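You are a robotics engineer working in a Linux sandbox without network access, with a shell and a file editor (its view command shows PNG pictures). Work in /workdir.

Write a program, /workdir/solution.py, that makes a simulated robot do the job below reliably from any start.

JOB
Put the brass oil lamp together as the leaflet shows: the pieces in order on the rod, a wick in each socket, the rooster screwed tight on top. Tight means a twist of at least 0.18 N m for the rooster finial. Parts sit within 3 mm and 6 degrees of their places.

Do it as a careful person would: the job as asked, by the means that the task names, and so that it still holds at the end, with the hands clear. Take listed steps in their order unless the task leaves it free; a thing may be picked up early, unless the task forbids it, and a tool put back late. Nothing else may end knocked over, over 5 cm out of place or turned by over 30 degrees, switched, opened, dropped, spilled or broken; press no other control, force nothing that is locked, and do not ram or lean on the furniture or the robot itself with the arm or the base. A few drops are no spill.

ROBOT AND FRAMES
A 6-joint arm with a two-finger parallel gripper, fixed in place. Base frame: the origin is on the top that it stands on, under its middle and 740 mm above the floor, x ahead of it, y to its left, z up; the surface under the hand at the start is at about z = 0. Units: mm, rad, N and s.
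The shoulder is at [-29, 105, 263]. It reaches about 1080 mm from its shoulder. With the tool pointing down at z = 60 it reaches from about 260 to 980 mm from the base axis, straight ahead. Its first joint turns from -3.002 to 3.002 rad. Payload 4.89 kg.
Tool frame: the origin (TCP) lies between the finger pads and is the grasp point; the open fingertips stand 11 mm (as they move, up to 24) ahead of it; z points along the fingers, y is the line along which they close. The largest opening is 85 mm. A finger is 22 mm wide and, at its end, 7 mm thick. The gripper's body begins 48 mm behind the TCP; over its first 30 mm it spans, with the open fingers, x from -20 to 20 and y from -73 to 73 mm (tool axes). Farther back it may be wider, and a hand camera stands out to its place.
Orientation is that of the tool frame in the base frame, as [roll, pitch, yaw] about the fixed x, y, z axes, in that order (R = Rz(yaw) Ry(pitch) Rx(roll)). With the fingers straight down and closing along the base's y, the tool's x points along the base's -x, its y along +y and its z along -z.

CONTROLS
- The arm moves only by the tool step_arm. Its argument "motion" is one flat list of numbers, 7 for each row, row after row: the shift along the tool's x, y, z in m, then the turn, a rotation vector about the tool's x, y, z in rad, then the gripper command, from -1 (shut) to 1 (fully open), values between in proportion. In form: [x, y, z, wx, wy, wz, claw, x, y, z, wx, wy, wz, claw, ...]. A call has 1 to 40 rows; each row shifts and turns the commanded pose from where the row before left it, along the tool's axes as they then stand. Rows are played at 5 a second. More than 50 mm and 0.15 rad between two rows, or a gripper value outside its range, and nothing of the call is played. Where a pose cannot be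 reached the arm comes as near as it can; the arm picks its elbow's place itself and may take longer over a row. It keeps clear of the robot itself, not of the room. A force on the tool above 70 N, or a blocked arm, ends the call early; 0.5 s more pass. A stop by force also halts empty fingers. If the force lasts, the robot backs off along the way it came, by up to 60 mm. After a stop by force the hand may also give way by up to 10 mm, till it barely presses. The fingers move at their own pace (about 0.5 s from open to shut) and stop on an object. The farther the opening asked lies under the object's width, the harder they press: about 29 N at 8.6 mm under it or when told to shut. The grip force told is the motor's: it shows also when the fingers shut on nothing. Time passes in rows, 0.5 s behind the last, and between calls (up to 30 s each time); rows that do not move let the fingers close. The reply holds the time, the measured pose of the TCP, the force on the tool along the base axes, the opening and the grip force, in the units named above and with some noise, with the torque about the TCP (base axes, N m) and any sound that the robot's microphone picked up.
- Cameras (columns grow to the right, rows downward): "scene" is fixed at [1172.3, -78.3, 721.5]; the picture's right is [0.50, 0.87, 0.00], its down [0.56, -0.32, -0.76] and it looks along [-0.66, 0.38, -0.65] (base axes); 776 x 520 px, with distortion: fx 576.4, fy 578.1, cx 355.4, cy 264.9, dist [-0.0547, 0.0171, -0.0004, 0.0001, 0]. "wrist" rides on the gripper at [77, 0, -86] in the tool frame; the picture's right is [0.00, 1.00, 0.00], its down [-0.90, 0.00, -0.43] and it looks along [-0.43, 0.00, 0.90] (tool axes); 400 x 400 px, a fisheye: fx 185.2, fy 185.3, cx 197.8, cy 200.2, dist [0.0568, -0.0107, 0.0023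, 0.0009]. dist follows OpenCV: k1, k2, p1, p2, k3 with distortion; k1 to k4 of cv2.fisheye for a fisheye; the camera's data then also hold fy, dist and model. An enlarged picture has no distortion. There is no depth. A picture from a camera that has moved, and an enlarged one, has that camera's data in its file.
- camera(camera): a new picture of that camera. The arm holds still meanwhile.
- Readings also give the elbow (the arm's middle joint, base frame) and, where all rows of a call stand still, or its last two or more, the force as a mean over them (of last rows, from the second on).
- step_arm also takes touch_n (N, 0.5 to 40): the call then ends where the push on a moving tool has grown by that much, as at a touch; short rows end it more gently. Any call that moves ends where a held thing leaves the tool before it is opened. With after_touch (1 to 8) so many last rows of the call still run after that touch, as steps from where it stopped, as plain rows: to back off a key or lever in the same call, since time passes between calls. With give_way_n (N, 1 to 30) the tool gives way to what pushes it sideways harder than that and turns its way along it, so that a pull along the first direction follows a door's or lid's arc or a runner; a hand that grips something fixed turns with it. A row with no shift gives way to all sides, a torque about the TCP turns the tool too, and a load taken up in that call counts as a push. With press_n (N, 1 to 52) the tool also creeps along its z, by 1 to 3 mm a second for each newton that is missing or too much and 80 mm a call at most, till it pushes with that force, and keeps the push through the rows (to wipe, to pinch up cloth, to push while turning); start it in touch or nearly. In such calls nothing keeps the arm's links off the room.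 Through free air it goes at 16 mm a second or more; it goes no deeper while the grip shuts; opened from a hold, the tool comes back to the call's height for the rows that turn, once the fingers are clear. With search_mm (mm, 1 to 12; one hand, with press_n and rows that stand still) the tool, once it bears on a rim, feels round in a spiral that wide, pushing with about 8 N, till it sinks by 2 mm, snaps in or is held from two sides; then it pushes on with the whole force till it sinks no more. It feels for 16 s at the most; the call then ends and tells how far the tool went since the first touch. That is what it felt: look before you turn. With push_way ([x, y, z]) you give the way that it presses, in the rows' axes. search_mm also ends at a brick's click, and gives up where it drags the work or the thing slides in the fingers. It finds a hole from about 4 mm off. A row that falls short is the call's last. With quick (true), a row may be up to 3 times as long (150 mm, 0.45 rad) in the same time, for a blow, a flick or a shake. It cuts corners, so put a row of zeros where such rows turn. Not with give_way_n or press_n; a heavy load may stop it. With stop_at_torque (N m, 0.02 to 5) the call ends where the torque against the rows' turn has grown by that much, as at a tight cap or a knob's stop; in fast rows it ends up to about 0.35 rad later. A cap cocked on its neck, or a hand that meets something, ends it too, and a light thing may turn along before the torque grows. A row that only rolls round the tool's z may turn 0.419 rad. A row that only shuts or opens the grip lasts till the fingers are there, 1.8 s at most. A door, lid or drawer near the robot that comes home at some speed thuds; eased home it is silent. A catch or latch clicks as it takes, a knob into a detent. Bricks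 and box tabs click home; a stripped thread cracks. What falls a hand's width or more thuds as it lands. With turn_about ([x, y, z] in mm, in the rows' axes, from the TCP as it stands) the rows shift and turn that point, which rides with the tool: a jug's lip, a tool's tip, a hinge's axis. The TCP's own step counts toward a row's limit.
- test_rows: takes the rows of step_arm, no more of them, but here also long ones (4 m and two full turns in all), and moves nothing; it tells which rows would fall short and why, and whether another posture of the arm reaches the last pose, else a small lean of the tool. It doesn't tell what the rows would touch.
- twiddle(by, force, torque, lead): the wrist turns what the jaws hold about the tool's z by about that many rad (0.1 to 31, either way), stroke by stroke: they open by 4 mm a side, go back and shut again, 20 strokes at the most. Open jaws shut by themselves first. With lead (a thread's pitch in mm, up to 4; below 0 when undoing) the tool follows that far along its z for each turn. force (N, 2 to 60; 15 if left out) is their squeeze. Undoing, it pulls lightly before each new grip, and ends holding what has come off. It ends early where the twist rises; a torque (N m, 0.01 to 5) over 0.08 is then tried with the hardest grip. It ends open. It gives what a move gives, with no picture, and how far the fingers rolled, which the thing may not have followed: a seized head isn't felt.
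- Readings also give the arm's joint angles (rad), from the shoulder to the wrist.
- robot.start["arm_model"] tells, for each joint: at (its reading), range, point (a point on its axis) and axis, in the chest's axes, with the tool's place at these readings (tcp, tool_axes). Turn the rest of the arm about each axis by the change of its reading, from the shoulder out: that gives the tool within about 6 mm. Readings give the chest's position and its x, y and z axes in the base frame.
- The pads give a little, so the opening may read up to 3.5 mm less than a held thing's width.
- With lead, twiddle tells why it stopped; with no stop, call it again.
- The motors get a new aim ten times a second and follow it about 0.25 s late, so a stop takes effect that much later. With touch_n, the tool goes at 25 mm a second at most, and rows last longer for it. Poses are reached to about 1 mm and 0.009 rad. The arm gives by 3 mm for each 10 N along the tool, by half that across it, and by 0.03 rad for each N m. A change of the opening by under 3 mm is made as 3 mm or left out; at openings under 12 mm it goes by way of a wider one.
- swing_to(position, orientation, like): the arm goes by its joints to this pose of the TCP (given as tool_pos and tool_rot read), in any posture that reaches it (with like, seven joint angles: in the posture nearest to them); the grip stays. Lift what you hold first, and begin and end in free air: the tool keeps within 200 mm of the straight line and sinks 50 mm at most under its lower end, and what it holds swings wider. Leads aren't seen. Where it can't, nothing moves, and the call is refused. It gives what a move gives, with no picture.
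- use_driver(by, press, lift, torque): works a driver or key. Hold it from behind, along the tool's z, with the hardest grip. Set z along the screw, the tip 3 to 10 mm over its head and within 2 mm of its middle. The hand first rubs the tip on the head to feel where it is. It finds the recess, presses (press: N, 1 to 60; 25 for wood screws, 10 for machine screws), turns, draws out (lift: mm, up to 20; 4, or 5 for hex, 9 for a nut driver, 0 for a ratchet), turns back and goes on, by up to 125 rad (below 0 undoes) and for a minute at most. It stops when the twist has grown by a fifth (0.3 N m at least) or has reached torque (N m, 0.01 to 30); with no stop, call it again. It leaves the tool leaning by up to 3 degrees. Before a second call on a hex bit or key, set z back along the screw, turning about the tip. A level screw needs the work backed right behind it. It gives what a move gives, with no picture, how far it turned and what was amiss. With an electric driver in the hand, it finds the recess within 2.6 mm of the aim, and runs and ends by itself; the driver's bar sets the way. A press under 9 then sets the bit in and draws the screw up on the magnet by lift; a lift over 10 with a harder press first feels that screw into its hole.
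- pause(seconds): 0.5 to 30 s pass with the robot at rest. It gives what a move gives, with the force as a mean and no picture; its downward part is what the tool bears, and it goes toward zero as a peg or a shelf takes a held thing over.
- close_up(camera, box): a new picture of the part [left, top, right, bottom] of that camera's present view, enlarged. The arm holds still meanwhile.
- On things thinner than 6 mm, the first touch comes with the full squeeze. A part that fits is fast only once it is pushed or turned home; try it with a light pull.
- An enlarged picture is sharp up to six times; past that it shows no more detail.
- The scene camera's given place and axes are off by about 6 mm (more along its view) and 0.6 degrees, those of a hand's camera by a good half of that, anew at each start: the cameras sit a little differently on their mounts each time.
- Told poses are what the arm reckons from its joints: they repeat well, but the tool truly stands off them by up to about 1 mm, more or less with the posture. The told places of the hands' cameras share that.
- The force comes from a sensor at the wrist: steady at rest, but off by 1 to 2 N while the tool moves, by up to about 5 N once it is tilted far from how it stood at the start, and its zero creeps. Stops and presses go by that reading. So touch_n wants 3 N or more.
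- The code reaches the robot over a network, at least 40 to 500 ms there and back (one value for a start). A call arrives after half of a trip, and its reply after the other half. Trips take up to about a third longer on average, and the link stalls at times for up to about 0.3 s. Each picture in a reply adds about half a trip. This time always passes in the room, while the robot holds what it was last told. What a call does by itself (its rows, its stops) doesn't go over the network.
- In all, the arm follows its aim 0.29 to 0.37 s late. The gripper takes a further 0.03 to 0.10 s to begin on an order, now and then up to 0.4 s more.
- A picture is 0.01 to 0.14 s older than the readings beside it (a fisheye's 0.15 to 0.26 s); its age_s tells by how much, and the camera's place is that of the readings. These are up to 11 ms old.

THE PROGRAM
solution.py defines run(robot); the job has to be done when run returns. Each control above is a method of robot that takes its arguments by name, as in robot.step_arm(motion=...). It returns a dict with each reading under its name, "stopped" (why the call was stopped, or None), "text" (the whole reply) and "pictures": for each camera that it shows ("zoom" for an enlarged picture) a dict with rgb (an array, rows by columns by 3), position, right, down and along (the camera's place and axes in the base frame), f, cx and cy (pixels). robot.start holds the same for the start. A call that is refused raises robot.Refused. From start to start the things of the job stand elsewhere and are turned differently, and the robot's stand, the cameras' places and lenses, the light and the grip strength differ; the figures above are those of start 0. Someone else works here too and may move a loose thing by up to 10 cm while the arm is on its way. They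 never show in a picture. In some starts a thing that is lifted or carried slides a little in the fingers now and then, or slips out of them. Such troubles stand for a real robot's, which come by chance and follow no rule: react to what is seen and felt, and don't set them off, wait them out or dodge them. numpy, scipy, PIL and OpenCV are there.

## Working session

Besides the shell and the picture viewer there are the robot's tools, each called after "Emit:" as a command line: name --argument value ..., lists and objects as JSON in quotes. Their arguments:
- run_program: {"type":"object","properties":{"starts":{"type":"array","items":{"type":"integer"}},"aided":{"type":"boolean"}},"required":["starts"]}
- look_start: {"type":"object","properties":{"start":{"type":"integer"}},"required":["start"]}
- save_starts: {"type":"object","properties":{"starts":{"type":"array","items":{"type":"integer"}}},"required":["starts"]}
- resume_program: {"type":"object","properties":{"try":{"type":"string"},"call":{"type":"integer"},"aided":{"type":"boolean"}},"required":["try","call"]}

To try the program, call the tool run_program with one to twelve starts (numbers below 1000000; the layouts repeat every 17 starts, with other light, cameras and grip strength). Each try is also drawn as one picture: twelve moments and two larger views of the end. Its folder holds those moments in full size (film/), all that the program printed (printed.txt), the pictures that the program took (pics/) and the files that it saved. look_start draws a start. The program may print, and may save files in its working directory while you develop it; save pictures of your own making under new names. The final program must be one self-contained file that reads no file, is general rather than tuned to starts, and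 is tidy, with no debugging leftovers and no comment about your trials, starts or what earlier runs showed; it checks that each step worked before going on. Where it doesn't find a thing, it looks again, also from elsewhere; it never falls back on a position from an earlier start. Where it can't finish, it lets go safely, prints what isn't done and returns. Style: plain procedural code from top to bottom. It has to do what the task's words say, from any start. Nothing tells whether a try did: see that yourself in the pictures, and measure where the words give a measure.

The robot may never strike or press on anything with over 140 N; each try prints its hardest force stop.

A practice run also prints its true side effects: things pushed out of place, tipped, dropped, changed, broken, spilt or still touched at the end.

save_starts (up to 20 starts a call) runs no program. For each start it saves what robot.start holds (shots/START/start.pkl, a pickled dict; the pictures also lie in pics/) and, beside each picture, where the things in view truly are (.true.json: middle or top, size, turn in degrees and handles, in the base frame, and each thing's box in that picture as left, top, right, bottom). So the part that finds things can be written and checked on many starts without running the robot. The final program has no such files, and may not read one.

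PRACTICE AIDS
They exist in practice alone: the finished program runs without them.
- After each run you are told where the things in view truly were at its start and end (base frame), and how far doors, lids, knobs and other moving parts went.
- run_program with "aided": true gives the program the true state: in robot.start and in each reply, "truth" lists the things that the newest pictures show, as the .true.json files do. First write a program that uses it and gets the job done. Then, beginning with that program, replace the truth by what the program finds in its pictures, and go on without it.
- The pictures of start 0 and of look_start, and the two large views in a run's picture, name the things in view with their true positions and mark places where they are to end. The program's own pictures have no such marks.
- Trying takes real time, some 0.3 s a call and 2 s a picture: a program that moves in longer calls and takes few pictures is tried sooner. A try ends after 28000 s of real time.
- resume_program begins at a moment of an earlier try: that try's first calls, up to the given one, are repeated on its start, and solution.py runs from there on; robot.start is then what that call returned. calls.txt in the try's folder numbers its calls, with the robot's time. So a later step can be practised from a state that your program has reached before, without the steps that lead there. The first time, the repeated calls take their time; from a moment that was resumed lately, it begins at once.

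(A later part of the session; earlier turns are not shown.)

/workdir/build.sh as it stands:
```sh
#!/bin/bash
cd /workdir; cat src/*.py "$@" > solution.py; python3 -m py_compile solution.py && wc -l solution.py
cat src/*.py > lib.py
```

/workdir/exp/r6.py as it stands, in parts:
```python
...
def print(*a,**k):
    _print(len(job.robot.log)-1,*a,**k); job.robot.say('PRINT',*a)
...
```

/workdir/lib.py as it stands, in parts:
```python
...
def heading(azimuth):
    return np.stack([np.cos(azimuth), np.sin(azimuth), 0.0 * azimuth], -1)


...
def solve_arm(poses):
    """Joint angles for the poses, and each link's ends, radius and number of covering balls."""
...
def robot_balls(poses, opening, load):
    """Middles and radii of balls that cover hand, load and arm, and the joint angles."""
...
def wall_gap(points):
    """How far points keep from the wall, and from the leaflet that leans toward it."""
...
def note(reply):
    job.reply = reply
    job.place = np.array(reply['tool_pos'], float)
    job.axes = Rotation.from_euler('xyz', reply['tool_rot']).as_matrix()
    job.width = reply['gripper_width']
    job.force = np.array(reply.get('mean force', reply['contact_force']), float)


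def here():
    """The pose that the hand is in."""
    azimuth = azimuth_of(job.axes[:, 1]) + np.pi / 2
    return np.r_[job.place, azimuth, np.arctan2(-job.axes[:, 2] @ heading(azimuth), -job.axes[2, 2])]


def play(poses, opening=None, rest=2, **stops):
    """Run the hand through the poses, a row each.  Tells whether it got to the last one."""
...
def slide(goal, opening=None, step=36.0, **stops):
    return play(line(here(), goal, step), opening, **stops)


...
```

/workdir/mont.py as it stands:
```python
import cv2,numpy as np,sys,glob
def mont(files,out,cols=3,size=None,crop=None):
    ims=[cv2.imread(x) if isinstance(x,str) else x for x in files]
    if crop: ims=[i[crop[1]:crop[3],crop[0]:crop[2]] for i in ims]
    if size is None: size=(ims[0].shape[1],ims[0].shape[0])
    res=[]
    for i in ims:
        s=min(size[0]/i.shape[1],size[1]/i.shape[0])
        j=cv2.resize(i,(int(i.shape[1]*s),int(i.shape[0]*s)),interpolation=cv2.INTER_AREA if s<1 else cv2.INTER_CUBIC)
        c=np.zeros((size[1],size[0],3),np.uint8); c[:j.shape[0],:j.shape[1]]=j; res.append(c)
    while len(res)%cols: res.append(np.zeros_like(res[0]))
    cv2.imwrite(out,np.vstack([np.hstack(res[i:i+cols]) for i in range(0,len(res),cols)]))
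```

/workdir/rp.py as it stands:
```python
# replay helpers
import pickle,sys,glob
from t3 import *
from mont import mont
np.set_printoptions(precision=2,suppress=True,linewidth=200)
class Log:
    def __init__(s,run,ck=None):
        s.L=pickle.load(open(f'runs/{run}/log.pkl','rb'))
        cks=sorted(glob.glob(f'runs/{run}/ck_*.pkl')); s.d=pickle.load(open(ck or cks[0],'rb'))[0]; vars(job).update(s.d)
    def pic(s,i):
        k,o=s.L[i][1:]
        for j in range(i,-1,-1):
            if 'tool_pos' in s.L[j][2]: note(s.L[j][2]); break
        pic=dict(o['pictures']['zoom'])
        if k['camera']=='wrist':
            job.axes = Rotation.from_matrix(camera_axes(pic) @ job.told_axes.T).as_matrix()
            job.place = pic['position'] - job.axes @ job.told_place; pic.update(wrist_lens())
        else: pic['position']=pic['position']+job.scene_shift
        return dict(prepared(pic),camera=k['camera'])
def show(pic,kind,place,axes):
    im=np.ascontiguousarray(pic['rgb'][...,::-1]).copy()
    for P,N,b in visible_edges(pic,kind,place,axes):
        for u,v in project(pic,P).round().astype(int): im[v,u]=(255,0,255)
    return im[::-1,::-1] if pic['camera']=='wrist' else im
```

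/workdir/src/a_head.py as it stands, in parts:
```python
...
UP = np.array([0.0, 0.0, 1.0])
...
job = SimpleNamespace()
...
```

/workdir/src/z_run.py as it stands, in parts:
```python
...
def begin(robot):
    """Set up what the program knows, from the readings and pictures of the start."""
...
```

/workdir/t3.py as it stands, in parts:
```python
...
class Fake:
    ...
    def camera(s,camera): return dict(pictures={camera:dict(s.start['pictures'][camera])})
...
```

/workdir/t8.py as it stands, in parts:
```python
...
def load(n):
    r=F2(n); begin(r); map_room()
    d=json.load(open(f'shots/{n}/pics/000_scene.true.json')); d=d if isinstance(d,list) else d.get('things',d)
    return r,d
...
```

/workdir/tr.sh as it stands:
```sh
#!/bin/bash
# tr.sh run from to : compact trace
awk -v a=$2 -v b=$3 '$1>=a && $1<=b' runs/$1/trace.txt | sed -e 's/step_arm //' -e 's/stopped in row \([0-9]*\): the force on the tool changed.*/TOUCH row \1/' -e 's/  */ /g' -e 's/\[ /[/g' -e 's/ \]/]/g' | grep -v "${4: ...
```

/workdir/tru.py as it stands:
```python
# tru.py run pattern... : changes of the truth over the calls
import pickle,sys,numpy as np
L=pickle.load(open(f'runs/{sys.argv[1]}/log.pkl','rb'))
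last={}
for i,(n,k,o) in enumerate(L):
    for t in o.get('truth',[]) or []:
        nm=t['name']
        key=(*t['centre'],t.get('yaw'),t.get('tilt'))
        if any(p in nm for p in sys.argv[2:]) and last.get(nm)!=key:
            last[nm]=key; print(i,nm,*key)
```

View /workdir/v/a.png

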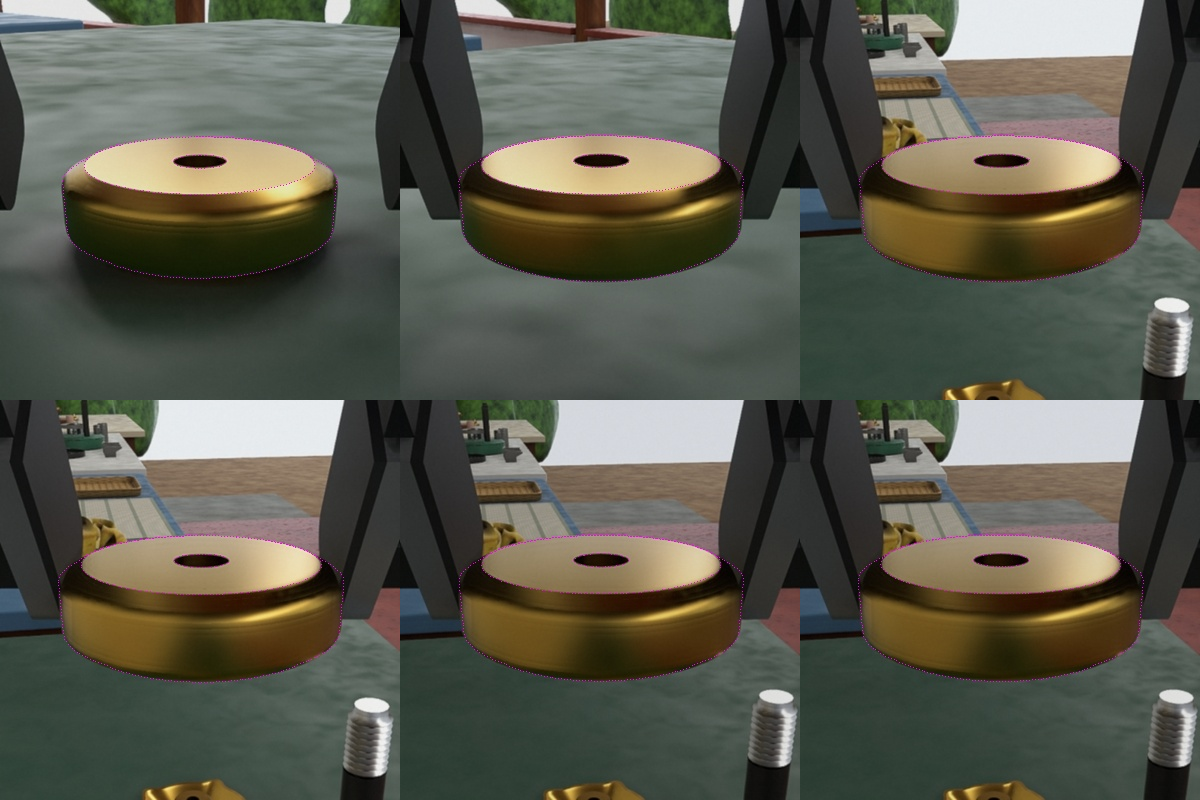

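View /workdir/runs/023_start15/film.png

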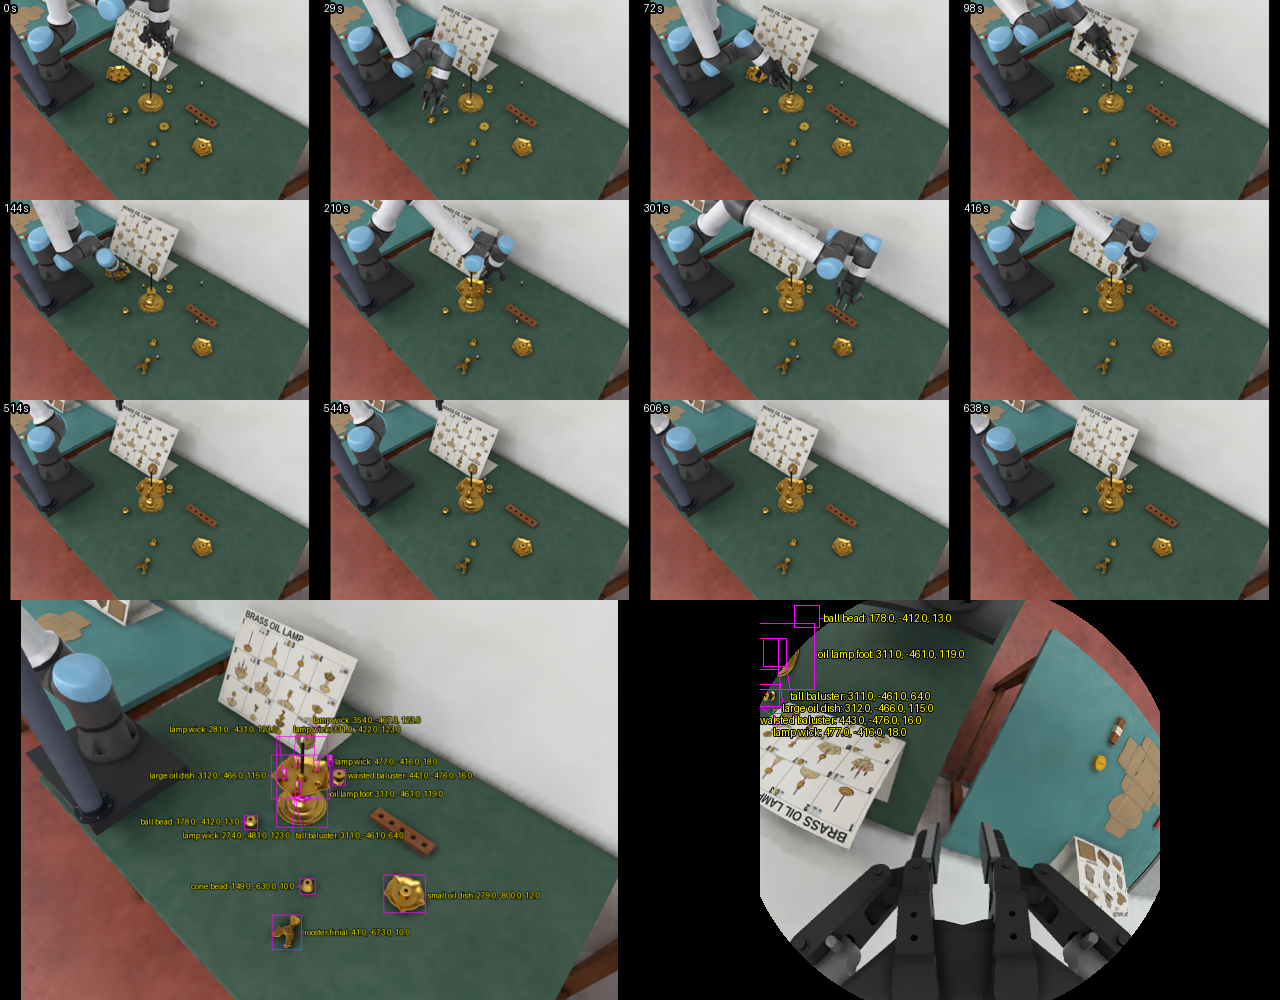

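```bash
cd /workdir && python3 -c "
import pickle,numpy as np
L=pickle.load(open('runs/023_start15/log.pkl','rb'))
for i in (124,126,241):
    print(i,L[i][2]['text'][:1200].replace('\n',' | '),'\n')
print([t for t in L[0][2]['truth'] if 'leaf' in t['name'] or 'rack' in t['name']])
"; ls runs/023_start15/film runs/023_start15/pics | head -30
```

```text
124 time_s: 208.0 | tool_pos: [478.0, -415.6, 45.8] | tool_rot: [-3.14, 0.352, -1.58] | contact_force: [-0.9, -0.9, 1.4] | mean force: [-0.76, -0.74, 1.38] | wrist_torque: [0.09, -0.08, -0.07] | gripper_width: 28.0 | finger_force: 0.0 | joint angles: [-1.082, 0.696, 0.0, 1.689, 2.073, 1.403, -2.67] | elbow: [194.0, -237.2, 588.9] | joints allow a turn about the tool's z of: [5.585, -0.349] | chest position: [0.0, -0.2, 263.0] | chest axes: [[1.0, 0.0, 0.0], [0.0, 1.0, 0.0], [0.0, 0.0, 1.0]] 

126 time_s: 211.0 | tool_pos: [480.5, -419.7, 45.5] | tool_rot: [-3.129, 0.335, -1.578] | contact_force: [-0.3, -0.7, -3.7] | mean force: [-0.59, -0.87, 0.86] | wrist_torque: [0.2, -0.04, -0.05] | gripper_width: 28.0 | finger_force: 0.0 | joint angles: [-1.082, 0.696, 0.0, 1.693, 2.1, 1.403, -2.669] | elbow: [194.0, -237.0, 589.0] | joints allow a turn about the tool's z of: [5.585, -0.349] | the forearm leant on something, up to 82 N | chest position: [0.0, -0.2, 263.0] | chest axes: [[1.0, 0.0, 0.0], [0.0, 1.0, 0.0], [0.0, 0.0, 1.0]] | hardest press of base, trunk or arm so far: 81 N | stops so far: 1 | stopped in row 3: the arm was blocked (forearm on something outside); the commanded pose is now the measured one 

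241 time_s: 412.9 | tool_pos: [479.9, -419.7, 44.1] | tool_rot: [-3.135, 0.335, -1.564] | contact_force: [0.1, -1.0, -6.5] | mean force: [-0.36, -0.22, 0.92] | wrist_torque: [0.3, 0.0, -0.04] | gripper_width: 28.0 | finger_force: 0.1 | joint angles: [-1.08, 0.7, 0.0, 1.688, 2.093, 1.412, -2.679] | elbow: [195.2, -238.0, 587.9] | joints allow a turn about the tool's z of: [5.585, -0.349] | the forearm leant on something, up to 71 N | chest position: [0.0, -0.2, 263.0] | chest axes: [[1.0, 0.0, 0.0], [0.0, 1.0, 0.0], [0.0, 0.0, 1.0]] | hardest press of base, trunk or arm so far: 81 N | stops so far: 2 | stopped in row 3: the arm was blocked (forearm on something outside); the commanded pose is now the measured one 

[{'name': 'lamp leaflet', 'centre': [542.0, -174.0, 133.0], 'size': [420.0, 193.0, 265.0], 'yaw': -89.0, 'tilt': 0, 'foot_top_z': [0.0, 265.0]}, {'name': 'wick rack', 'centre': [420.0, -700.0, 7.0], 'size': [170.0, 40.0, 13.0], 'yaw': -90.0, 'tilt': 0, 'foot_top_z': [0.0, 13.0]}]
runs/023_start15/film:
00_0s.png
01_29s.png
02_72s.png
03_98s.png
04_144s.png
05_210s.png
06_301s.png
07_416s.png
08_514s.png
09_544s.png
10_606s.png
11_638s.png

runs/023_start15/pics:
000_scene.json
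000_scene.png
000_wrist.json
000_wrist.png
002_scene.json
002_scene.png
004_scene.json
004_scene.png
005_zoom.json
005_zoom.png
006_zoom.json
006_zoom.png
007_zoom.json
007_zoom.png
008_zoom.json
```

```bash
cd /workdir && python3 -c "
from rp import *
g=Log('023_start15','runs/023_start15/ck_0118.pkl')
print(job.wall_normal,job.wall_front,job.leaflet_front)
for i in (124,126,241):
    note(g.L[i][2]); p=here()[None]
    q,links=solve_arm(p); print(q, g.L[i][2]['joint angles'])
    for a,b,r,n in links: print(a,b,r)
    m,r,_=robot_balls(p,28,np.empty((0,4)))
    tip=np.array([311,-461,239.])
    d=np.linalg.norm(m[0]-tip,axis=1)-r; k=d.argsort()[:4]; print(k,d[k],m[0][k],r[k]); print('wall',(wall_gap(m[0])-r).min(), (wall_gap(m[0])-r).argmin())
print(g.L[0][2]['arm_model'])
"
```

```text
[-1.   -0.01  0.  ] -719.3792946482029 -434.8874446424324
[[-1.08  0.7   1.69  2.07  1.41 -2.67]] [-1.082, 0.696, 0.0, 1.689, 2.073, 1.403, -2.67]
[[ 188.   -240.68  589.06]] [[ 314.19 -477.93  303.66]] 50
[[ 300.06 -485.44  303.66]] [[ 432.5  -415.01  303.66]] 44
[[ 423.56 -398.2   309.8 ]] [[ 477.19 -499.03  272.96]] 44
[[ 477.12 -505.93  291.74]] [[ 477.51 -466.28  183.79]] 46
[[242.31 -57.41 426.03]] [[ 306.31 -177.75  589.06]] 62
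[43 45 44 46] [16.92 23.31 25.99 33.22] [[ 314.19 -477.93  303.66]
 [ 326.55 -471.35  303.66]
 [ 300.06 -485.44  303.66]
 [ 353.04 -457.27  303.66]] [50. 44. 44. 44.]
wall 7.5 0
[[-1.08  0.7   1.69  2.09  1.41 -2.66]] [-1.082, 0.696, 0.0, 1.693, 2.1, 1.403, -2.669]
[[ 189.21 -241.09  588.28]] [[ 316.31 -478.26  303.22]] 50
[[ 302.21 -485.82  303.22]] [[ 434.42 -414.96  303.22]] 44
[[ 425.38 -398.1   309.05]] [[ 479.6  -499.27  274.04]] 44
[[ 479.52 -505.84  292.93]] [[ 479.95 -468.03  184.33]] 46
[[242.71 -57.25 425.64]] [[ 307.31 -177.79  588.28]] 62
[43 45 44 46] [16.71 23.44 25.4  33.97] [[ 316.31 -478.26  303.22]
 [ 328.65 -471.64  303.22]
 [ 302.21 -485.82  303.22]
 [ 355.09 -457.47  303.22]] [50. 44. 44. 44.]
wall 7.5 0
[[-1.08  0.7   1.68  2.09  1.42 -2.68]] [-1.08, 0.7, 0.0, 1.688, 2.093, 1.412, -2.679]
[[ 189.87 -241.79  587.5 ]] [[ 316.99 -478.46  302.03]] 50
[[ 302.89 -486.03  302.03]] [[ 435.04 -415.06  302.03]] 44
[[ 425.99 -398.22  307.91]] [[ 480.27 -499.26  272.65]] 44
[[ 480.3  -505.84  291.53]] [[ 480.12 -468.03  182.93]] 46
[[242.98 -57.49 425.25]] [[ 307.92 -178.38  587.5 ]] 62
[43 45 44 46] [15.68 22.53 24.31 33.38] [[ 316.99 -478.46  302.03]
 [ 329.32 -471.84  302.03]
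 [ 302.89 -486.03  302.03]
 [ 355.75 -457.64  302.03]] [50. 44. 44. 44.]
wall 7.5 0
{'at': [-1.22505, 0.13247, 0.0, 1.80816, 1.94133, 1.5708, -1.22487], 'range': [[-2.96706, 2.96706], [-1.65806, 1.95477], [0.0, 0.0], [0.03491, 2.86234], [-1.15192, 4.76475], [-2.96706, 2.96706], [-3.05433, 3.05433]], 'point': [[60.0, 0.0, 0.0], [189.8, 46.8, 0.0], [189.8, 46.8, 0.0], [85.6, -50.4, 421.3], [209.5, -394.3, 279.7], [329.0, -351.3, 279.7], [362.9, -445.4, 179.8]], 'axis': [[0.0, 0.0, 1.0], [0.9408, 0.3389, 0.0], [0.0, 0.0, 0.0], [0.9408, 0.3389, 0.0], [-0.9408, -0.3389, 0.0], [-0.3389, 0.9408, -0.0008], [0.0002, -0.0008, -1.0]], 'slides': [False, False, False, False, False, False, False], 'tcp': [362.9, -445.5, 37.7], 'tool_axes': [[-1.0, 0.0002, -0.0002], [0.0002, 1.0, -0.0008], [0.0002, -0.0008, -1.0]]}
```

View /workdir/runs/023_start15/film/05_210s.png

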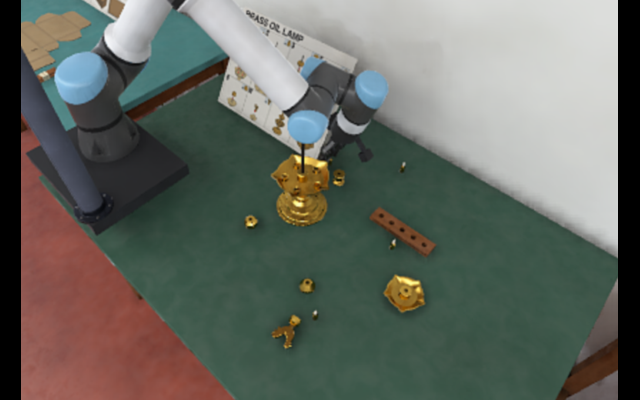

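```bash
cd /workdir && python3 tru.py 023_start15 foot leaflet; grep -l "leant\|hardest press" runs/*/trace.txt | head; python3 - <<'E'
import pickle,glob
for f in sorted(glob.glob('/workdir/runs/02[23]*/log.pkl')):
    L=pickle.load(open(f,'rb'))
    print(f,[(i,l[2].get('text','').split('leant')[1][:30].replace('\n','|')) for i,l in enumerate(L) if 'leant' in l[2].get('text','')], [x for x in L[-1][2]['text'].split('\n') if 'so far' in x])
E
grep -n "leant\|hardest" runs/023_start15/calls.txt | head -3; sed -n 1,3p runs/023_start15/calls.txt | cut -c1-200
```

```text
0 oil lamp foot 311.0 -459.0 119.0 91.0 0
0 lamp leaflet 542.0 -174.0 133.0 -89.0 0
43 oil lamp foot 312.0 -460.0 119.0 91.0 0
44 oil lamp foot 312.0 -461.0 119.0 91.0 0
316 oil lamp foot 311.0 -461.0 119.0 91.0 0
/workdir/runs/022_start10/log.pkl [] []
/workdir/runs/023_start0/log.pkl [] []
/workdir/runs/023_start1/log.pkl [] []
/workdir/runs/023_start15/log.pkl [(125, ' on something, up to 29 N|ches'), (126, ' on something, up to 82 N|ches'), (127, ' on something, up to 7 N|chest'), (240, ' on something, up to 24 N|ches'), (241, ' on something, up to 71 N|ches'), (242, ' on something, up to 6 N|chest'), (255, ' on something, up to 26 N|ches'), (256, ' on something, up to 77 N|ches'), (270, ' on something, up to 26 N|ches'), (271, ' on something, up to 77 N|ches'), (285, ' on something, up to 24 N|ches'), (286, ' on something, up to 72 N|ches'), (300, ' on something, up to 22 N|ches'), (301, ' on something, up to 72 N|ches'), (315, ' on something, up to 22 N|ches'), (316, ' on something, up to 70 N|ches'), (317, ' on something, up to 70 N|ches'), (330, ' on something, up to 21 N|ches'), (331, ' on something, up to 61 N|ches'), (332, ' on something, up to 61 N|ches'), (345, ' on something, up to 18 N|ches'),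 (346, ' on something, up to 61 N|ches'), (347, ' on something, up to 62 N|ches')] ['hardest press of base, trunk or arm so far: 81 N', 'stops so far: 7']
/workdir/runs/023_start2/log.pkl [] []
1 1.7 s step_arm
2 1.8 s camera
3 4.9 s step_arm
```

```bash
cd /workdir && cat > exp/r7.py <<'E'
def run(robot):
    begin(robot)
    T={t['name']:t for t in robot.start['truth']}
    tip=np.r_[T['oil lamp foot']['centre'][:2],239.0]
    slide(np.r_[job.place[:2],420,here()[3:]])
    # leaflet
    for x in (440,470,510,550,575,610):
        slide(np.r_[x,-200,330,np.pi,0],0.0)
        slide(np.r_[x,-200,30,np.pi,0],step=5,touch_n=4)
        print('leaflet',x,job.place,'tip z',job.place[2]-24,(job.reply['stopped'] or '')[:30],job.force)
        slide(np.r_[x,-200,330,np.pi,0])
    def pose_for(a,s,h):
        p=np.r_[tip[:2],200,0,0.66]
        for _ in range(30):
            q,links=solve_arm(p[None]); ahead=heading(q[0,0]); side=np.cross(UP,ahead)
            p[:3]+=0.7*(tip-a*ahead-s*side+h*UP-links[0][1][0]); p[3]=q[0,0]+np.pi
        return p
    for a,s in [(0,0),(0,25),(0,-25),(0,-50),(25,0),(45,0),(-25,0),(-50,0),(0,60),(0,100),(0,134),(0,165)]:
        slide(pose_for(a,s,160)); slide(pose_for(a,s,110))
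        for h in np.arange(106,10,-2.5):
            play([pose_for(a,s,h)],rest=0)
            if 'leant' in job.reply['text'] or job.reply['stopped']: break
        q,links=solve_arm(here()[None]); ahead=heading(q[0,0]); side=np.cross(UP,ahead); d=tip-links[0][1][0]
        print('tip from forearm end',(a,s),np.round([d@ahead,d@side,d[2]],1),'forearm slope',round(q[0,1]+q[0,2],2),[l for l in job.reply['text'].split('\n') if 'leant' in l])
        slide(pose_for(a,s,160),step=10)
        tip[:2]=[t for t in robot.camera(camera='scene')['truth'] if 'foot' in t['name']][0]['centre'][:2] if any('foot' in t['name'] for t in robot.camera(camera='scene')['truth']) else tip[:2]
E
./build.sh exp/r7.py
```

```text
1689 solution.py
```

Emit:
run_program --starts '[15]' --aided true

```text
start 15: the program ran to its end; ended at 427 s after 369 calls; force stops 0; side effects: none; picture: runs/024_start15/film.png
truly, at the start (base frame, mm): oil lamp foot middle [311.0, -459.0, 119.0], turned 91.0 degrees; tall baluster middle [97.0, -395.0, 24.0], turned -8.0 degrees; flat lamp collar middle [246.0, -609.0, 7.0], turned -168.0 degrees; large oil dish middle [337.0, -179.0, 14.0], turned 109.0 degrees; ball bead middle [178.0, -412.0, 13.0], turned -52.0 degrees; waisted baluster middle [443.0, -476.0, 16.0], turned -101.0 degrees; small oil dish middle [279.0, -800.0, 12.0], turned -136.0 degrees; cone bead middle [149.0, -630.0, 10.0], turned -19.0 degrees; lamp wick middle [477.0, -416.0, 18.0], turned 149.0 degrees; lamp wick middle [105.0, -694.0, 18.0], turned 92.0 degrees; lamp wick middle [363.0, -361.0, 18.0], turned 135.0 degrees; lamp wick middle [595.0, -581.0, 18.0], turned 74.0 degrees; lamp wick middle [366.0, -709.0, 18.0], turned -149.0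 degrees; rooster finial middle [41.0, -673.0, 10.0], turned -81.0 degrees; lamp leaflet middle [542.0, -174.0, 133.0], turned -89.0 degrees; wick rack middle [420.0, -700.0, 7.0], turned -90.0 degrees
truly, at the end (base frame, mm): oil lamp foot middle [311.0, -459.0, 119.0], turned 91.0 degrees; tall baluster middle [97.0, -395.0, 24.0], turned -8.0 degrees; flat lamp collar middle [246.0, -609.0, 7.0], turned -168.0 degrees; large oil dish middle [337.0, -179.0, 14.0], turned 109.0 degrees; ball bead middle [178.0, -412.0, 13.0], turned -52.0 degrees; waisted baluster middle [443.0, -476.0, 16.0], turned -101.0 degrees; small oil dish middle [279.0, -800.0, 12.0], turned -136.0 degrees; cone bead middle [149.0, -630.0, 10.0], turned -19.0 degrees; lamp wick middle [477.0, -416.0, 18.0], turned 149.0 degrees; lamp wick middle [105.0, -694.0, 18.0], turned 92.0 degrees; lamp wick middle [363.0, -361.0, 18.0], turned 135.0 degrees; lamp wick middle [595.0, -581.0, 18.0], turned 74.0 degrees; lamp wick middle [366.0, -709.0, 18.0], turned -149.0 degrees; rooster finial middle [41.0, -673.0, 10.0], turned -81.0 degrees; wick rack middle [420.0, -700.0, 7.0], turned -90.0 degrees
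leaflet 440 [ 439.2 -201.    36.2] tip z 12.200000000000003 stopped in row 21: the force o [0.3 0.7 0.1]
leaflet 470 [ 470.1 -199.9   85.8] tip z 61.8 stopped in row 12: the force o [0.4 0.7 0.7]
leaflet 510 [ 510.3 -200.3  150.7] tip z 126.69999999999999 stopped in row 39: the force o [0.4 0.3 0.6]
leaflet 550 [ 551.1 -200.2  217.6] tip z 193.6 stopped in row 26: the force o [ 0.7 -0.1  0.3]
leaflet 575 [ 575.  -200.1  254.9] tip z 230.9 stopped in row 18: the force o [0.1 0.6 0.7]
leaflet 610 [ 609.5 -199.8  289.6] tip z 265.6 stopped in row 10: the force o [-0.2 -0.1  1.9]
tip from forearm end (0, 0) [ -0.4  -0.5 -66.4] forearm slope 2.41 ['the forearm leant on something, up to 8 N']
tip from forearm end (0, 25) [ -0.2  25.6 -64.5] forearm slope 2.42 ['the forearm leant on something, up to 13 N']
tip from forearm end (0, -25) [ -1.5 -24.6 -58.3] forearm slope 2.43 ['the forearm leant on something, up to 5 N']
tip from forearm end (0, -50) [ -1.2 -49.3 -30.8] forearm slope 2.48 ['the forearm leant on something, up to 5 N']
tip from forearm end (25, 0) [ 22.5   0.2 -64.6] forearm slope 2.45 ['the forearm leant on something, up to 17 N']
tip from forearm end (45, 0) [ 41.   -0.3 -55.9] forearm slope 2.5 ['the forearm leant on something, up to 26 N']
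tip from forearm end (-25, 0) [-30.4  -0.4 -55.4] forearm slope 2.38 ['the forearm leant on something, up to 11 N']
tip from forearm end (-50, 0) [-56.3  -0.3 -29.8] forearm slope 2.38 ['the forearm leant on something, up to 13 N']
tip from forearm end (0, 60) [ -8.   59.9 -37.5] forearm slope 2.46 ['the forearm leant on something, up to 13 N']
tip from forearm end (0, 100) [ -8.7  98.8 -44.4] forearm slope 2.46 ['the forearm leant on something, up to 10 N']
tip from forearm end (0, 134) [ -9.3 132.1 -53.8] forearm slope 2.45 ['the forearm leant on something, up to 5 N']
tip from forearm end (0, 165) [ -1.3 165.1 -30.6] forearm slope 2.53 ['the forearm leant on something, up to 7 N']
```

```bash
cd /workdir; ./tr.sh 023_start2 368 460 ' fit check_held\| settle\| share' 150; python3 tru.py 023_start2 rooster | awk '$1>=370' | tr '\n' ';' | sed 's/rooster finial //g; s/\.0//g'
```

```text
368 let_go<lower t 670.8 n 6 [421.1 335.2 269.4] err [0.1 -0.2 -0.4] F [0.9 0.3 -0.2] T [0.03 0.14 0.06] w 45.9 
369 CHECKPOINT start_rooster 
370 travel<inspect t 678.0 n 29 [492.9 216. 147.8] err [0.8 0.3 -1.] F [0.7 -0.9 1.1] T [-0.02 -0.18 -0.08] w 41.7 
371 rec wrist rooster [485.2 220.6 12.6] 0.56
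372 travel<grasp t 679.8 n 3 [494.9 218.1 147.9] err [0.7 0.6 -0.9] F [0.1 -0.8 1.2] T [-0.04 -0.13 -0.05] w 41.7 
373 grasp<pick_up t 684.5 n 5 [494.6 218.5 63.3] err [0.4 1. -0.5] F [0.3 -0.6 1.3] T [-0.07 -0.13 -0.02] w 41.7 
379 grasp<pick_up t 692.8 n 3 [491.8 218.7 28.6] err [0.8 1. -0.4] F [0.2 -0.8 1.2] T [-0.04 -0.14 -0.06] w 41.7 
380 grip<grasp t 694.9 n 2 [491.9 218.6 28.6] err [0.9 0.9 -0.4] F [0.1 -0.9 1.3] T [-0.02 -0.12 -0.08] w 26.1 
381 grasp<pick_up t 696.4 n 5 [493.4 219.1 50.1] err [1. 0.7 -0.7] F [-0.1 -0.8 1.1] T [0. -0.1 -0.09] w 0.0 stopped in row 5: the held thing left the
381 PRINT Trouble: the rooster has slipped out of the fingers.
382 grip<recover t 697.9 n 2 [493.4 219.1 50.] err [0. 0. -0.1] F [0. -0.8 0.8] T [0.01 -0.12 -0.1] w 38.1 
383 recover<attempt t 701.6 n 9 [492.8 219.1 110.1] err [-0.6 0. 0.1] F [0.2 -0.7 0.7] T [-0.07 -0.08 -0.05] w 38.1 
384 travel<park t 708.5 n 30 [409. -149.9 400.4] err [0. 0.5 0.4] F [0.4 0.3 0.2] T [-0.03 0.13 0.] w 38.1 
386 rec scene lamp [455.2 349.6 115.3] 0.61
386 rec scene rooster [483.1 222. 12.7] 0.69
387 rec scene lamp [457.7 347.3 115.2] 0.4
387 rec scene rooster [483.5 221.9 12.7] 0.62
388 travel<inspect t 717.6 n 30 [491.9 218.5 149.] err [-0.6 -0.2 0.2] F [0.2 -0.9 1.3] T [0.04 -0.11 -0.1] w 42.0 
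389 rec wrist rooster [485.9 223.6 12.6] 0.64
389 rec wrist none [527. 331. 12.]
390 travel<grasp t 719.7 n 3 [494.6 220.1 149.1] err [-0.3 -0.3 0.4] F [0.1 -1.3 1.1] T [0.01 -0.12 -0.11] w 42.0 
391 grasp<pick_up t 724.4 n 5 [494.3 220.2 63.9] err [-0.6 -0.2 0.2] F [0.1 -0.9 1.4] T [-0.04 -0.19 -0.05] w 42.0 
397 grasp<pick_up t 732.7 n 3 [492.4 221.2 28.] err [-0.8 -0.5 -0.3] F [0.4 -0.7 1.2] T [-0.01 -0.12 -0.04] w 42.0 
398 grip<grasp t 734.2 n 2 [492.5 221.2 28.5] err [-0.7 -0.5 0.2] F [0.1 -1. 1.1] T [0. -0.1 -0.09] w 26.1 
399 grasp<pick_up t 736.0 n 5 [492. 221.2 50.6] err [-1.1 -0.1 -0.1] F [-0.2 -0.8 -0.5] T [-0.01 -0.13 -0.09] w 26.1 
401 travel<put_down t 742.9 n 28 [575.6 166. 92.3] err [-0.4 -0.3 -0.2] F [0. -0.5 0.1] T [0.04 -0.1 -0.14] w 26.1 
402 put_down<pick_up t 744.3 n 3 [575.4 166. 57.8] err [-0.6 -0.3 0.3] F [0.6 -1.2 -0.8] T [0.07 -0.08 -0.16] w 26.1 
404 put_down<pick_up t 746.9 n 5 [575.2 165.9 34.] err [-0.9 -0.4 -0.5] F [0.4 -1.1 -0.2] T [0.06 -0.14 -0.1] w 26.1 
405 put_down<pick_up t 749.7 n 18 [575.3 166.2 23.1] err [-0.8 -0.1 12.6] F [0.6 -1.4 1.6] T [0.03 -0.07 -0.13] w 26.1 TOUCH row 10
406 grip<let_go t 751.1 n 2 [575.3 166.1 23.1] err [0. -0.1 0.] F [0.5 -1.2 1.2] T [0.04 -0.12 -0.12] w 38.4 
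407 let_go<put_down t 753.2 n 6 [611. 178.8 47.] err [0.1 -0.3 -0.4] F [0.1 -1.1 1.3] T [0.04 -0.15 -0.17] w 38.4 
408 travel<inspect t 758.1 n 20 [559.1 160. 168.3] err [0.1 -0.3 0.2] F [0.7 0. 0.] T [0.02 0.12 0.] w 26.4 
409 rec wrist rooster [560.1 158.5 16.3] 0.67
410 travel<grasp t 760.0 n 3 [560. 158.5 167.5] err [0.1 -0.5 0.] F [1. 0.2 -0.1] T [-0.05 0.14 0.01] w 26.4 
411 grasp<pick_up t 764.7 n 5 [559.6 158.6 82.6] err [-0.3 -0.4 0.1] F [0.9 -0.1 0.4] T [0.02 0.12 0.04] w 26.4 
417 grasp<pick_up t 773.0 n 3 [559.5 159.6 47.3] err [0.1 -0.9 -0.2] F [0.8 0. 0.6] T [0.01 0.09 0.01] w 26.4 
418 grip<grasp t 774.6 n 2 [559.6 159.6 47.4] err [0.2 -0.9 -0.1] F [0.9 0. 0.6] T [0.03 0.11 0.02] w 9.9 
419 grasp<pick_up t 776.5 n 5 [558.8 159.2 69.5] err [-0.6 -0.3 0.] F [0.5 -0.1 -1.4] T [0.01 0.06 -0.01] w 9.9 
421 travel<start_rooster t 780.9 n 16 [455. 348.8 328.3] err [-0.1 -0.6 0.6] F [0.7 0.1 -1.1] T [-0.01 0.14 0.01] w 9.9 
423 locate_cone<start_rooster t 783.1 n 5 [454.5 380.8 308.3] err [0.3 -0.5 0.6] F [0.8 0. -1.3] T [0.04 0.15 0.01] w 9.9 
425 locate_cone<start_rooster t 785.5 n 6 [455.8 317.6 307.6] err [-0.1 0.3 -0.1] F [0.7 -0.1 -1.2] T [-0.06 0.06 -0.01] w 9.9 
427 travel<park t 791.1 n 22 [326.2 270.1 400.2] err [-0.5 -0.6 0.2] F [0.8 -0.2 -1.3] T [0.03 0.11 0.01] w 9.9 
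429 rec scene lamp [455.1 349.6 115.3] 0.62
430 travel<start_rooster t 797.2 n 22 [455.3 348.5 328.1] err [0.3 -0.9 0.4] F [0.8 -0.2 -0.9] T [0.01 0.15 0.] w 9.9 
432 locate_cone<start_rooster t 799.5 n 5 [455.4 381.2 314.4] err [0.3 -0.4 -0.] F [0.7 -0.2 -0.9] T [0.1 0.05 -0.01] w 9.9 
434 locate_cone<start_rooster t 801.8 n 6 [456.7 316.7 314.9] err [-0.1 -0.9 0.5] F [0.8 -0.1 -1.] T [-0.04 0.11 0.01] w 9.9 
436 travel<park t 807.5 n 22 [326. 270. 400.4] err [-0.7 -0.7 0.4] F [1. -0.1 -1.2] T [-0.02 0.2 0.01] w 9.9 
438 rec scene lamp [455.1 349.6 115.3] 0.63
439 travel<start_rooster t 813.7 n 22 [456.1 348.9 334.9] err [0.2 -0.7 0.5] F [0.8 -0.1 -1.] T [0.06 0.08 0.01] w 9.9 
441 locate_cone<start_rooster t 816.1 n 5 [454.2 381. 318.7] err [-0.2 -0.6 0.7] F [0.9 -0.1 -1.] T [-0.02 0.12 0.05] w 9.9 
443 locate_cone<start_rooster t 818.6 n 7 [455.7 317.3 318.3] err [-0.3 -0.3 0.3] F [0.9 -0.2 -1.] T [0. 0.2 0.] w 9.9 
444 PRINT Trouble: the rooster does not catch on the thread.
445 recover<attempt t 820.6 n 4 [455.8 316.9 330.7] err [0.3 -0.7 0.7] F [0.8 0. -1.3] T [-0.02 0.12 -0.01] w 9.9 
446 travel<put_down t 826.9 n 26 [481. 241.3 127.4] err [0.6 1.2 0.4] F [0.9 -0. -0.9] T [-0.02 0.1 0.01] w 9.9 
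447 put_down<recover t 828.4 n 3 [480.2 241. 91.8] err [-0.2 0.9 -0.2] F [1.4 0.2 -1.2] T [0.02 0.15 0.] w 9.9 
449 put_down<recover t 830.0 n 5 [480.8 241.6 90.] err [0.3 1.5 21.] F [1.3 0. -1.4] T [0.03 0.2 0.02] w 9.9 TOUCH row 2
450 put_down<recover t 831.2 n 33 [481.2 241.9 90.1] err [0.7 1.8 45.1] F [0.8 -1.1 -1.1] T [0.07 0.15 0.03] w 9.9 TOUCH row 3
451 grip<let_go t 832.7 n 2 [481.6 240. 90.1] err [0.4 -1.9 0.] F [1.1 -6.7 0.2] T [0.18 0.12 0.15] w 20.1 
452 let_go<put_down t 834.7 n 6 [480.3 239.6 134.8] err [-0.2 0.6 -0.3] F [0.9 -0.1 -0.2] T [0.01 0.16 0.] w 21.6 
453 travel<inspect t 836.5 n 4 [481.2 241.4 200.2] err [0. -0.6 -0.4] F [0.5 -0.1 0.1] T [-0.01 0.09 0.01] w 25.5 
454 rec wrist lamp [457.9 351.9 115.3] 0.47
454 rec wrist rooster [481.9 240.2 16.3] 0.72
455 travel<inspect t 838.5 n 3 [481.5 240.3 166.8] err [0.1 0.3 -0.7] F [1.3 -0. 0.2] T [0.04 0.12 0.01] w 25.5 
456 rec wrist none [483. 353. 12.]
456 rec wrist rooster [483.5 240.9 16.3] 0.69
457 travel<grasp t 840.5 n 3 [483.1 241.2 166.9] err [0.2 0.5 -0.6] F [0.8 -0.3 0.3] T [0.03 0.14 0.02] w 25.5 
458 grasp<pick_up t 844.6 n 5 [482.7 241. 95.1] err [-0.2 0.3 12.6] F [1.1 -0.3 1.4] T [0.05 0.16 -0.01] w 25.5 TOUCH row 3
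458 PRINT Trouble: the rooster is not between the open fingers.
459 recover<attempt t 848.2 n 9 [482.8 241.3 155.3] err [0.1 0.3 0.2] F [0.8 -0. -0.] T [0.03 0.11 -0.01] w 25.5 
460 travel<park t 852.5 n 17 [409.9 -149.2 401.3] err [0.9 1.2 1.3] F [0.4 -0.1 0.1] T [-0.04 0.16 0.] w 25.5 
381 498 218 10 73 99;399 497 218 32 73 99;401 559 161 101 -69 0;402 558 161 67 -68 0;404 558 161 43 -68 0;405 558 161 32 -68 0;406 559 161 32 -68 0;418 559 161 32 -69 1;419 558 161 54 -69 1;421 453 349 313 1 1;423 452 381 293 1 1;425 454 317 292 1 1;427 328 272 385 -135 1;430 453 348 306 1 0;432 452 381 293 1 1;434 454 317 293 1 1;436 328 272 379 -135 1;439 453 349 309 1 1;441 452 381 293 1 0;443 453 317 293 1 0;445 453 317 305 1 1;446 483 242 102 -160 0;447 483 242 66 -160 0;449 483 242 64 -160 0;450 484 243 64 -159 1;451 484 241 32 -159 0;473 484 242 32 -159 0;474 484 242 54 -159 0;476 563 161 103 -159 0;477 563 161 68 -159 0;479 563 160 44 -159 0;480 563 161 32 -159 0;493 563 161 32 -160 0;494 564 161 54 -160 0;496 452 352 310 2 1;498 452 384 295 2 0;500 455 320 295 2 0;502 329 273 378 -134 1;505 454 352 313 2 0;506 454 352 312 2 0;507 453 383 292 2 4;509 455 320 292 2 4;511 414 -151 381 157 5;514 454 352 308 2 3;516 452 384 290 2 4;518 454 320 290 2 4;520 454 320 306 2 4;521 475 238 106 -161 60;522 475 238 72 -161 60;524 475 238 132 -161 60;525 474 238 106 -160 61;526 474 237 71 -160 61;527 475 237 66 -161 61;528 474 238 65 -161 61;529 451 261 10 -76 99;
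```

```bash
cd /workdir && grep -n "seen_on_rod" runs/023_start2/trace.txt | awk -F: '{print $2}' | awk '$1>420' | cut -c1-150; python3 -c "
from mont import mont
r='runs/023_start2/fit_'
mont([r+'0424_6.jpg',r+'0426_6.jpg',r+'0435_6.jpg',r+'0444_6.jpg',r+'0499_6.jpg',r+'0501_6.jpg'],'v/a.png',3)"
```

```text
424   fit check_place<seen_on_rod cone bead [460.07 349.31 209.87] d [ 4.86 -0.25  0.87] turn [0. 0. 0.] share 0.58
424   share seen_on_rod<locate_cone brass 1.0
426   fit check_place<seen_on_rod cone bead [455.32 349.85 209.84] d [0.11 0.28 0.84] turn [0. 0. 0.] share 0.16
426   share seen_on_rod<locate_cone brass 0.1
433   fit check_place<seen_on_rod cone bead [460.04 349.12 209.52] d [ 4.89 -0.48  0.52] turn [0. 0. 0.] share 0.57
433   share seen_on_rod<locate_cone brass 1.0
435   fit check_place<seen_on_rod cone bead [456.01 350.14 211.  ] d [0.87 0.54 2.  ] turn [0. 0. 0.] share 0.16
435   share seen_on_rod<locate_cone brass 0.0
442   fit check_place<seen_on_rod cone bead [460.13 349.33 209.17] d [ 5.   -0.28  0.17] turn [0. 0. 0.] share 0.56
442   share seen_on_rod<locate_cone brass 1.0
444   fit check_place<seen_on_rod cone bead [456.83 350.5  206.91] d [ 1.7   0.89 -2.09] turn [0. 0. 0.] share 0.21
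444   share seen_on_rod<locate_cone brass 1.0
499   fit check_place<seen_on_rod cone bead [460.13 351.05 209.05] d [ 5.2  -0.46  0.05] turn [0. 0. 0.] share 0.58
499   share seen_on_rod<locate_cone brass 1.0
501   fit check_place<seen_on_rod cone bead [454.78 351.49 209.54] d [-0.15 -0.02  0.54] turn [0. 0. 0.] share 0.13
501   share seen_on_rod<locate_cone brass 0.1
508   fit check_place<seen_on_rod cone bead [460.22 350.89 209.19] d [ 4.72 -0.35  0.19] turn [0. 0. 0.] share 0.59
508   share seen_on_rod<locate_cone brass 1.0
510   fit check_place<seen_on_rod cone bead [459.26 351.56 215.56] d [3.76 0.32 6.56] turn [0. 0. 0.] share 0.19
510   share seen_on_rod<locate_cone brass 0.8
517   fit check_place<seen_on_rod cone bead [460.13 351.21 209.18] d [ 4.66 -0.05  0.18] turn [0. 0. 0.] share 0.59
517   share seen_on_rod<locate_cone brass 1.0
519   fit check_place<seen_on_rod cone bead [459.16 351.57 215.21] d [3.69 0.31 6.21] turn [0. 0. 0.] share 0.19
519   share seen_on_rod<locate_cone brass 0.8
```

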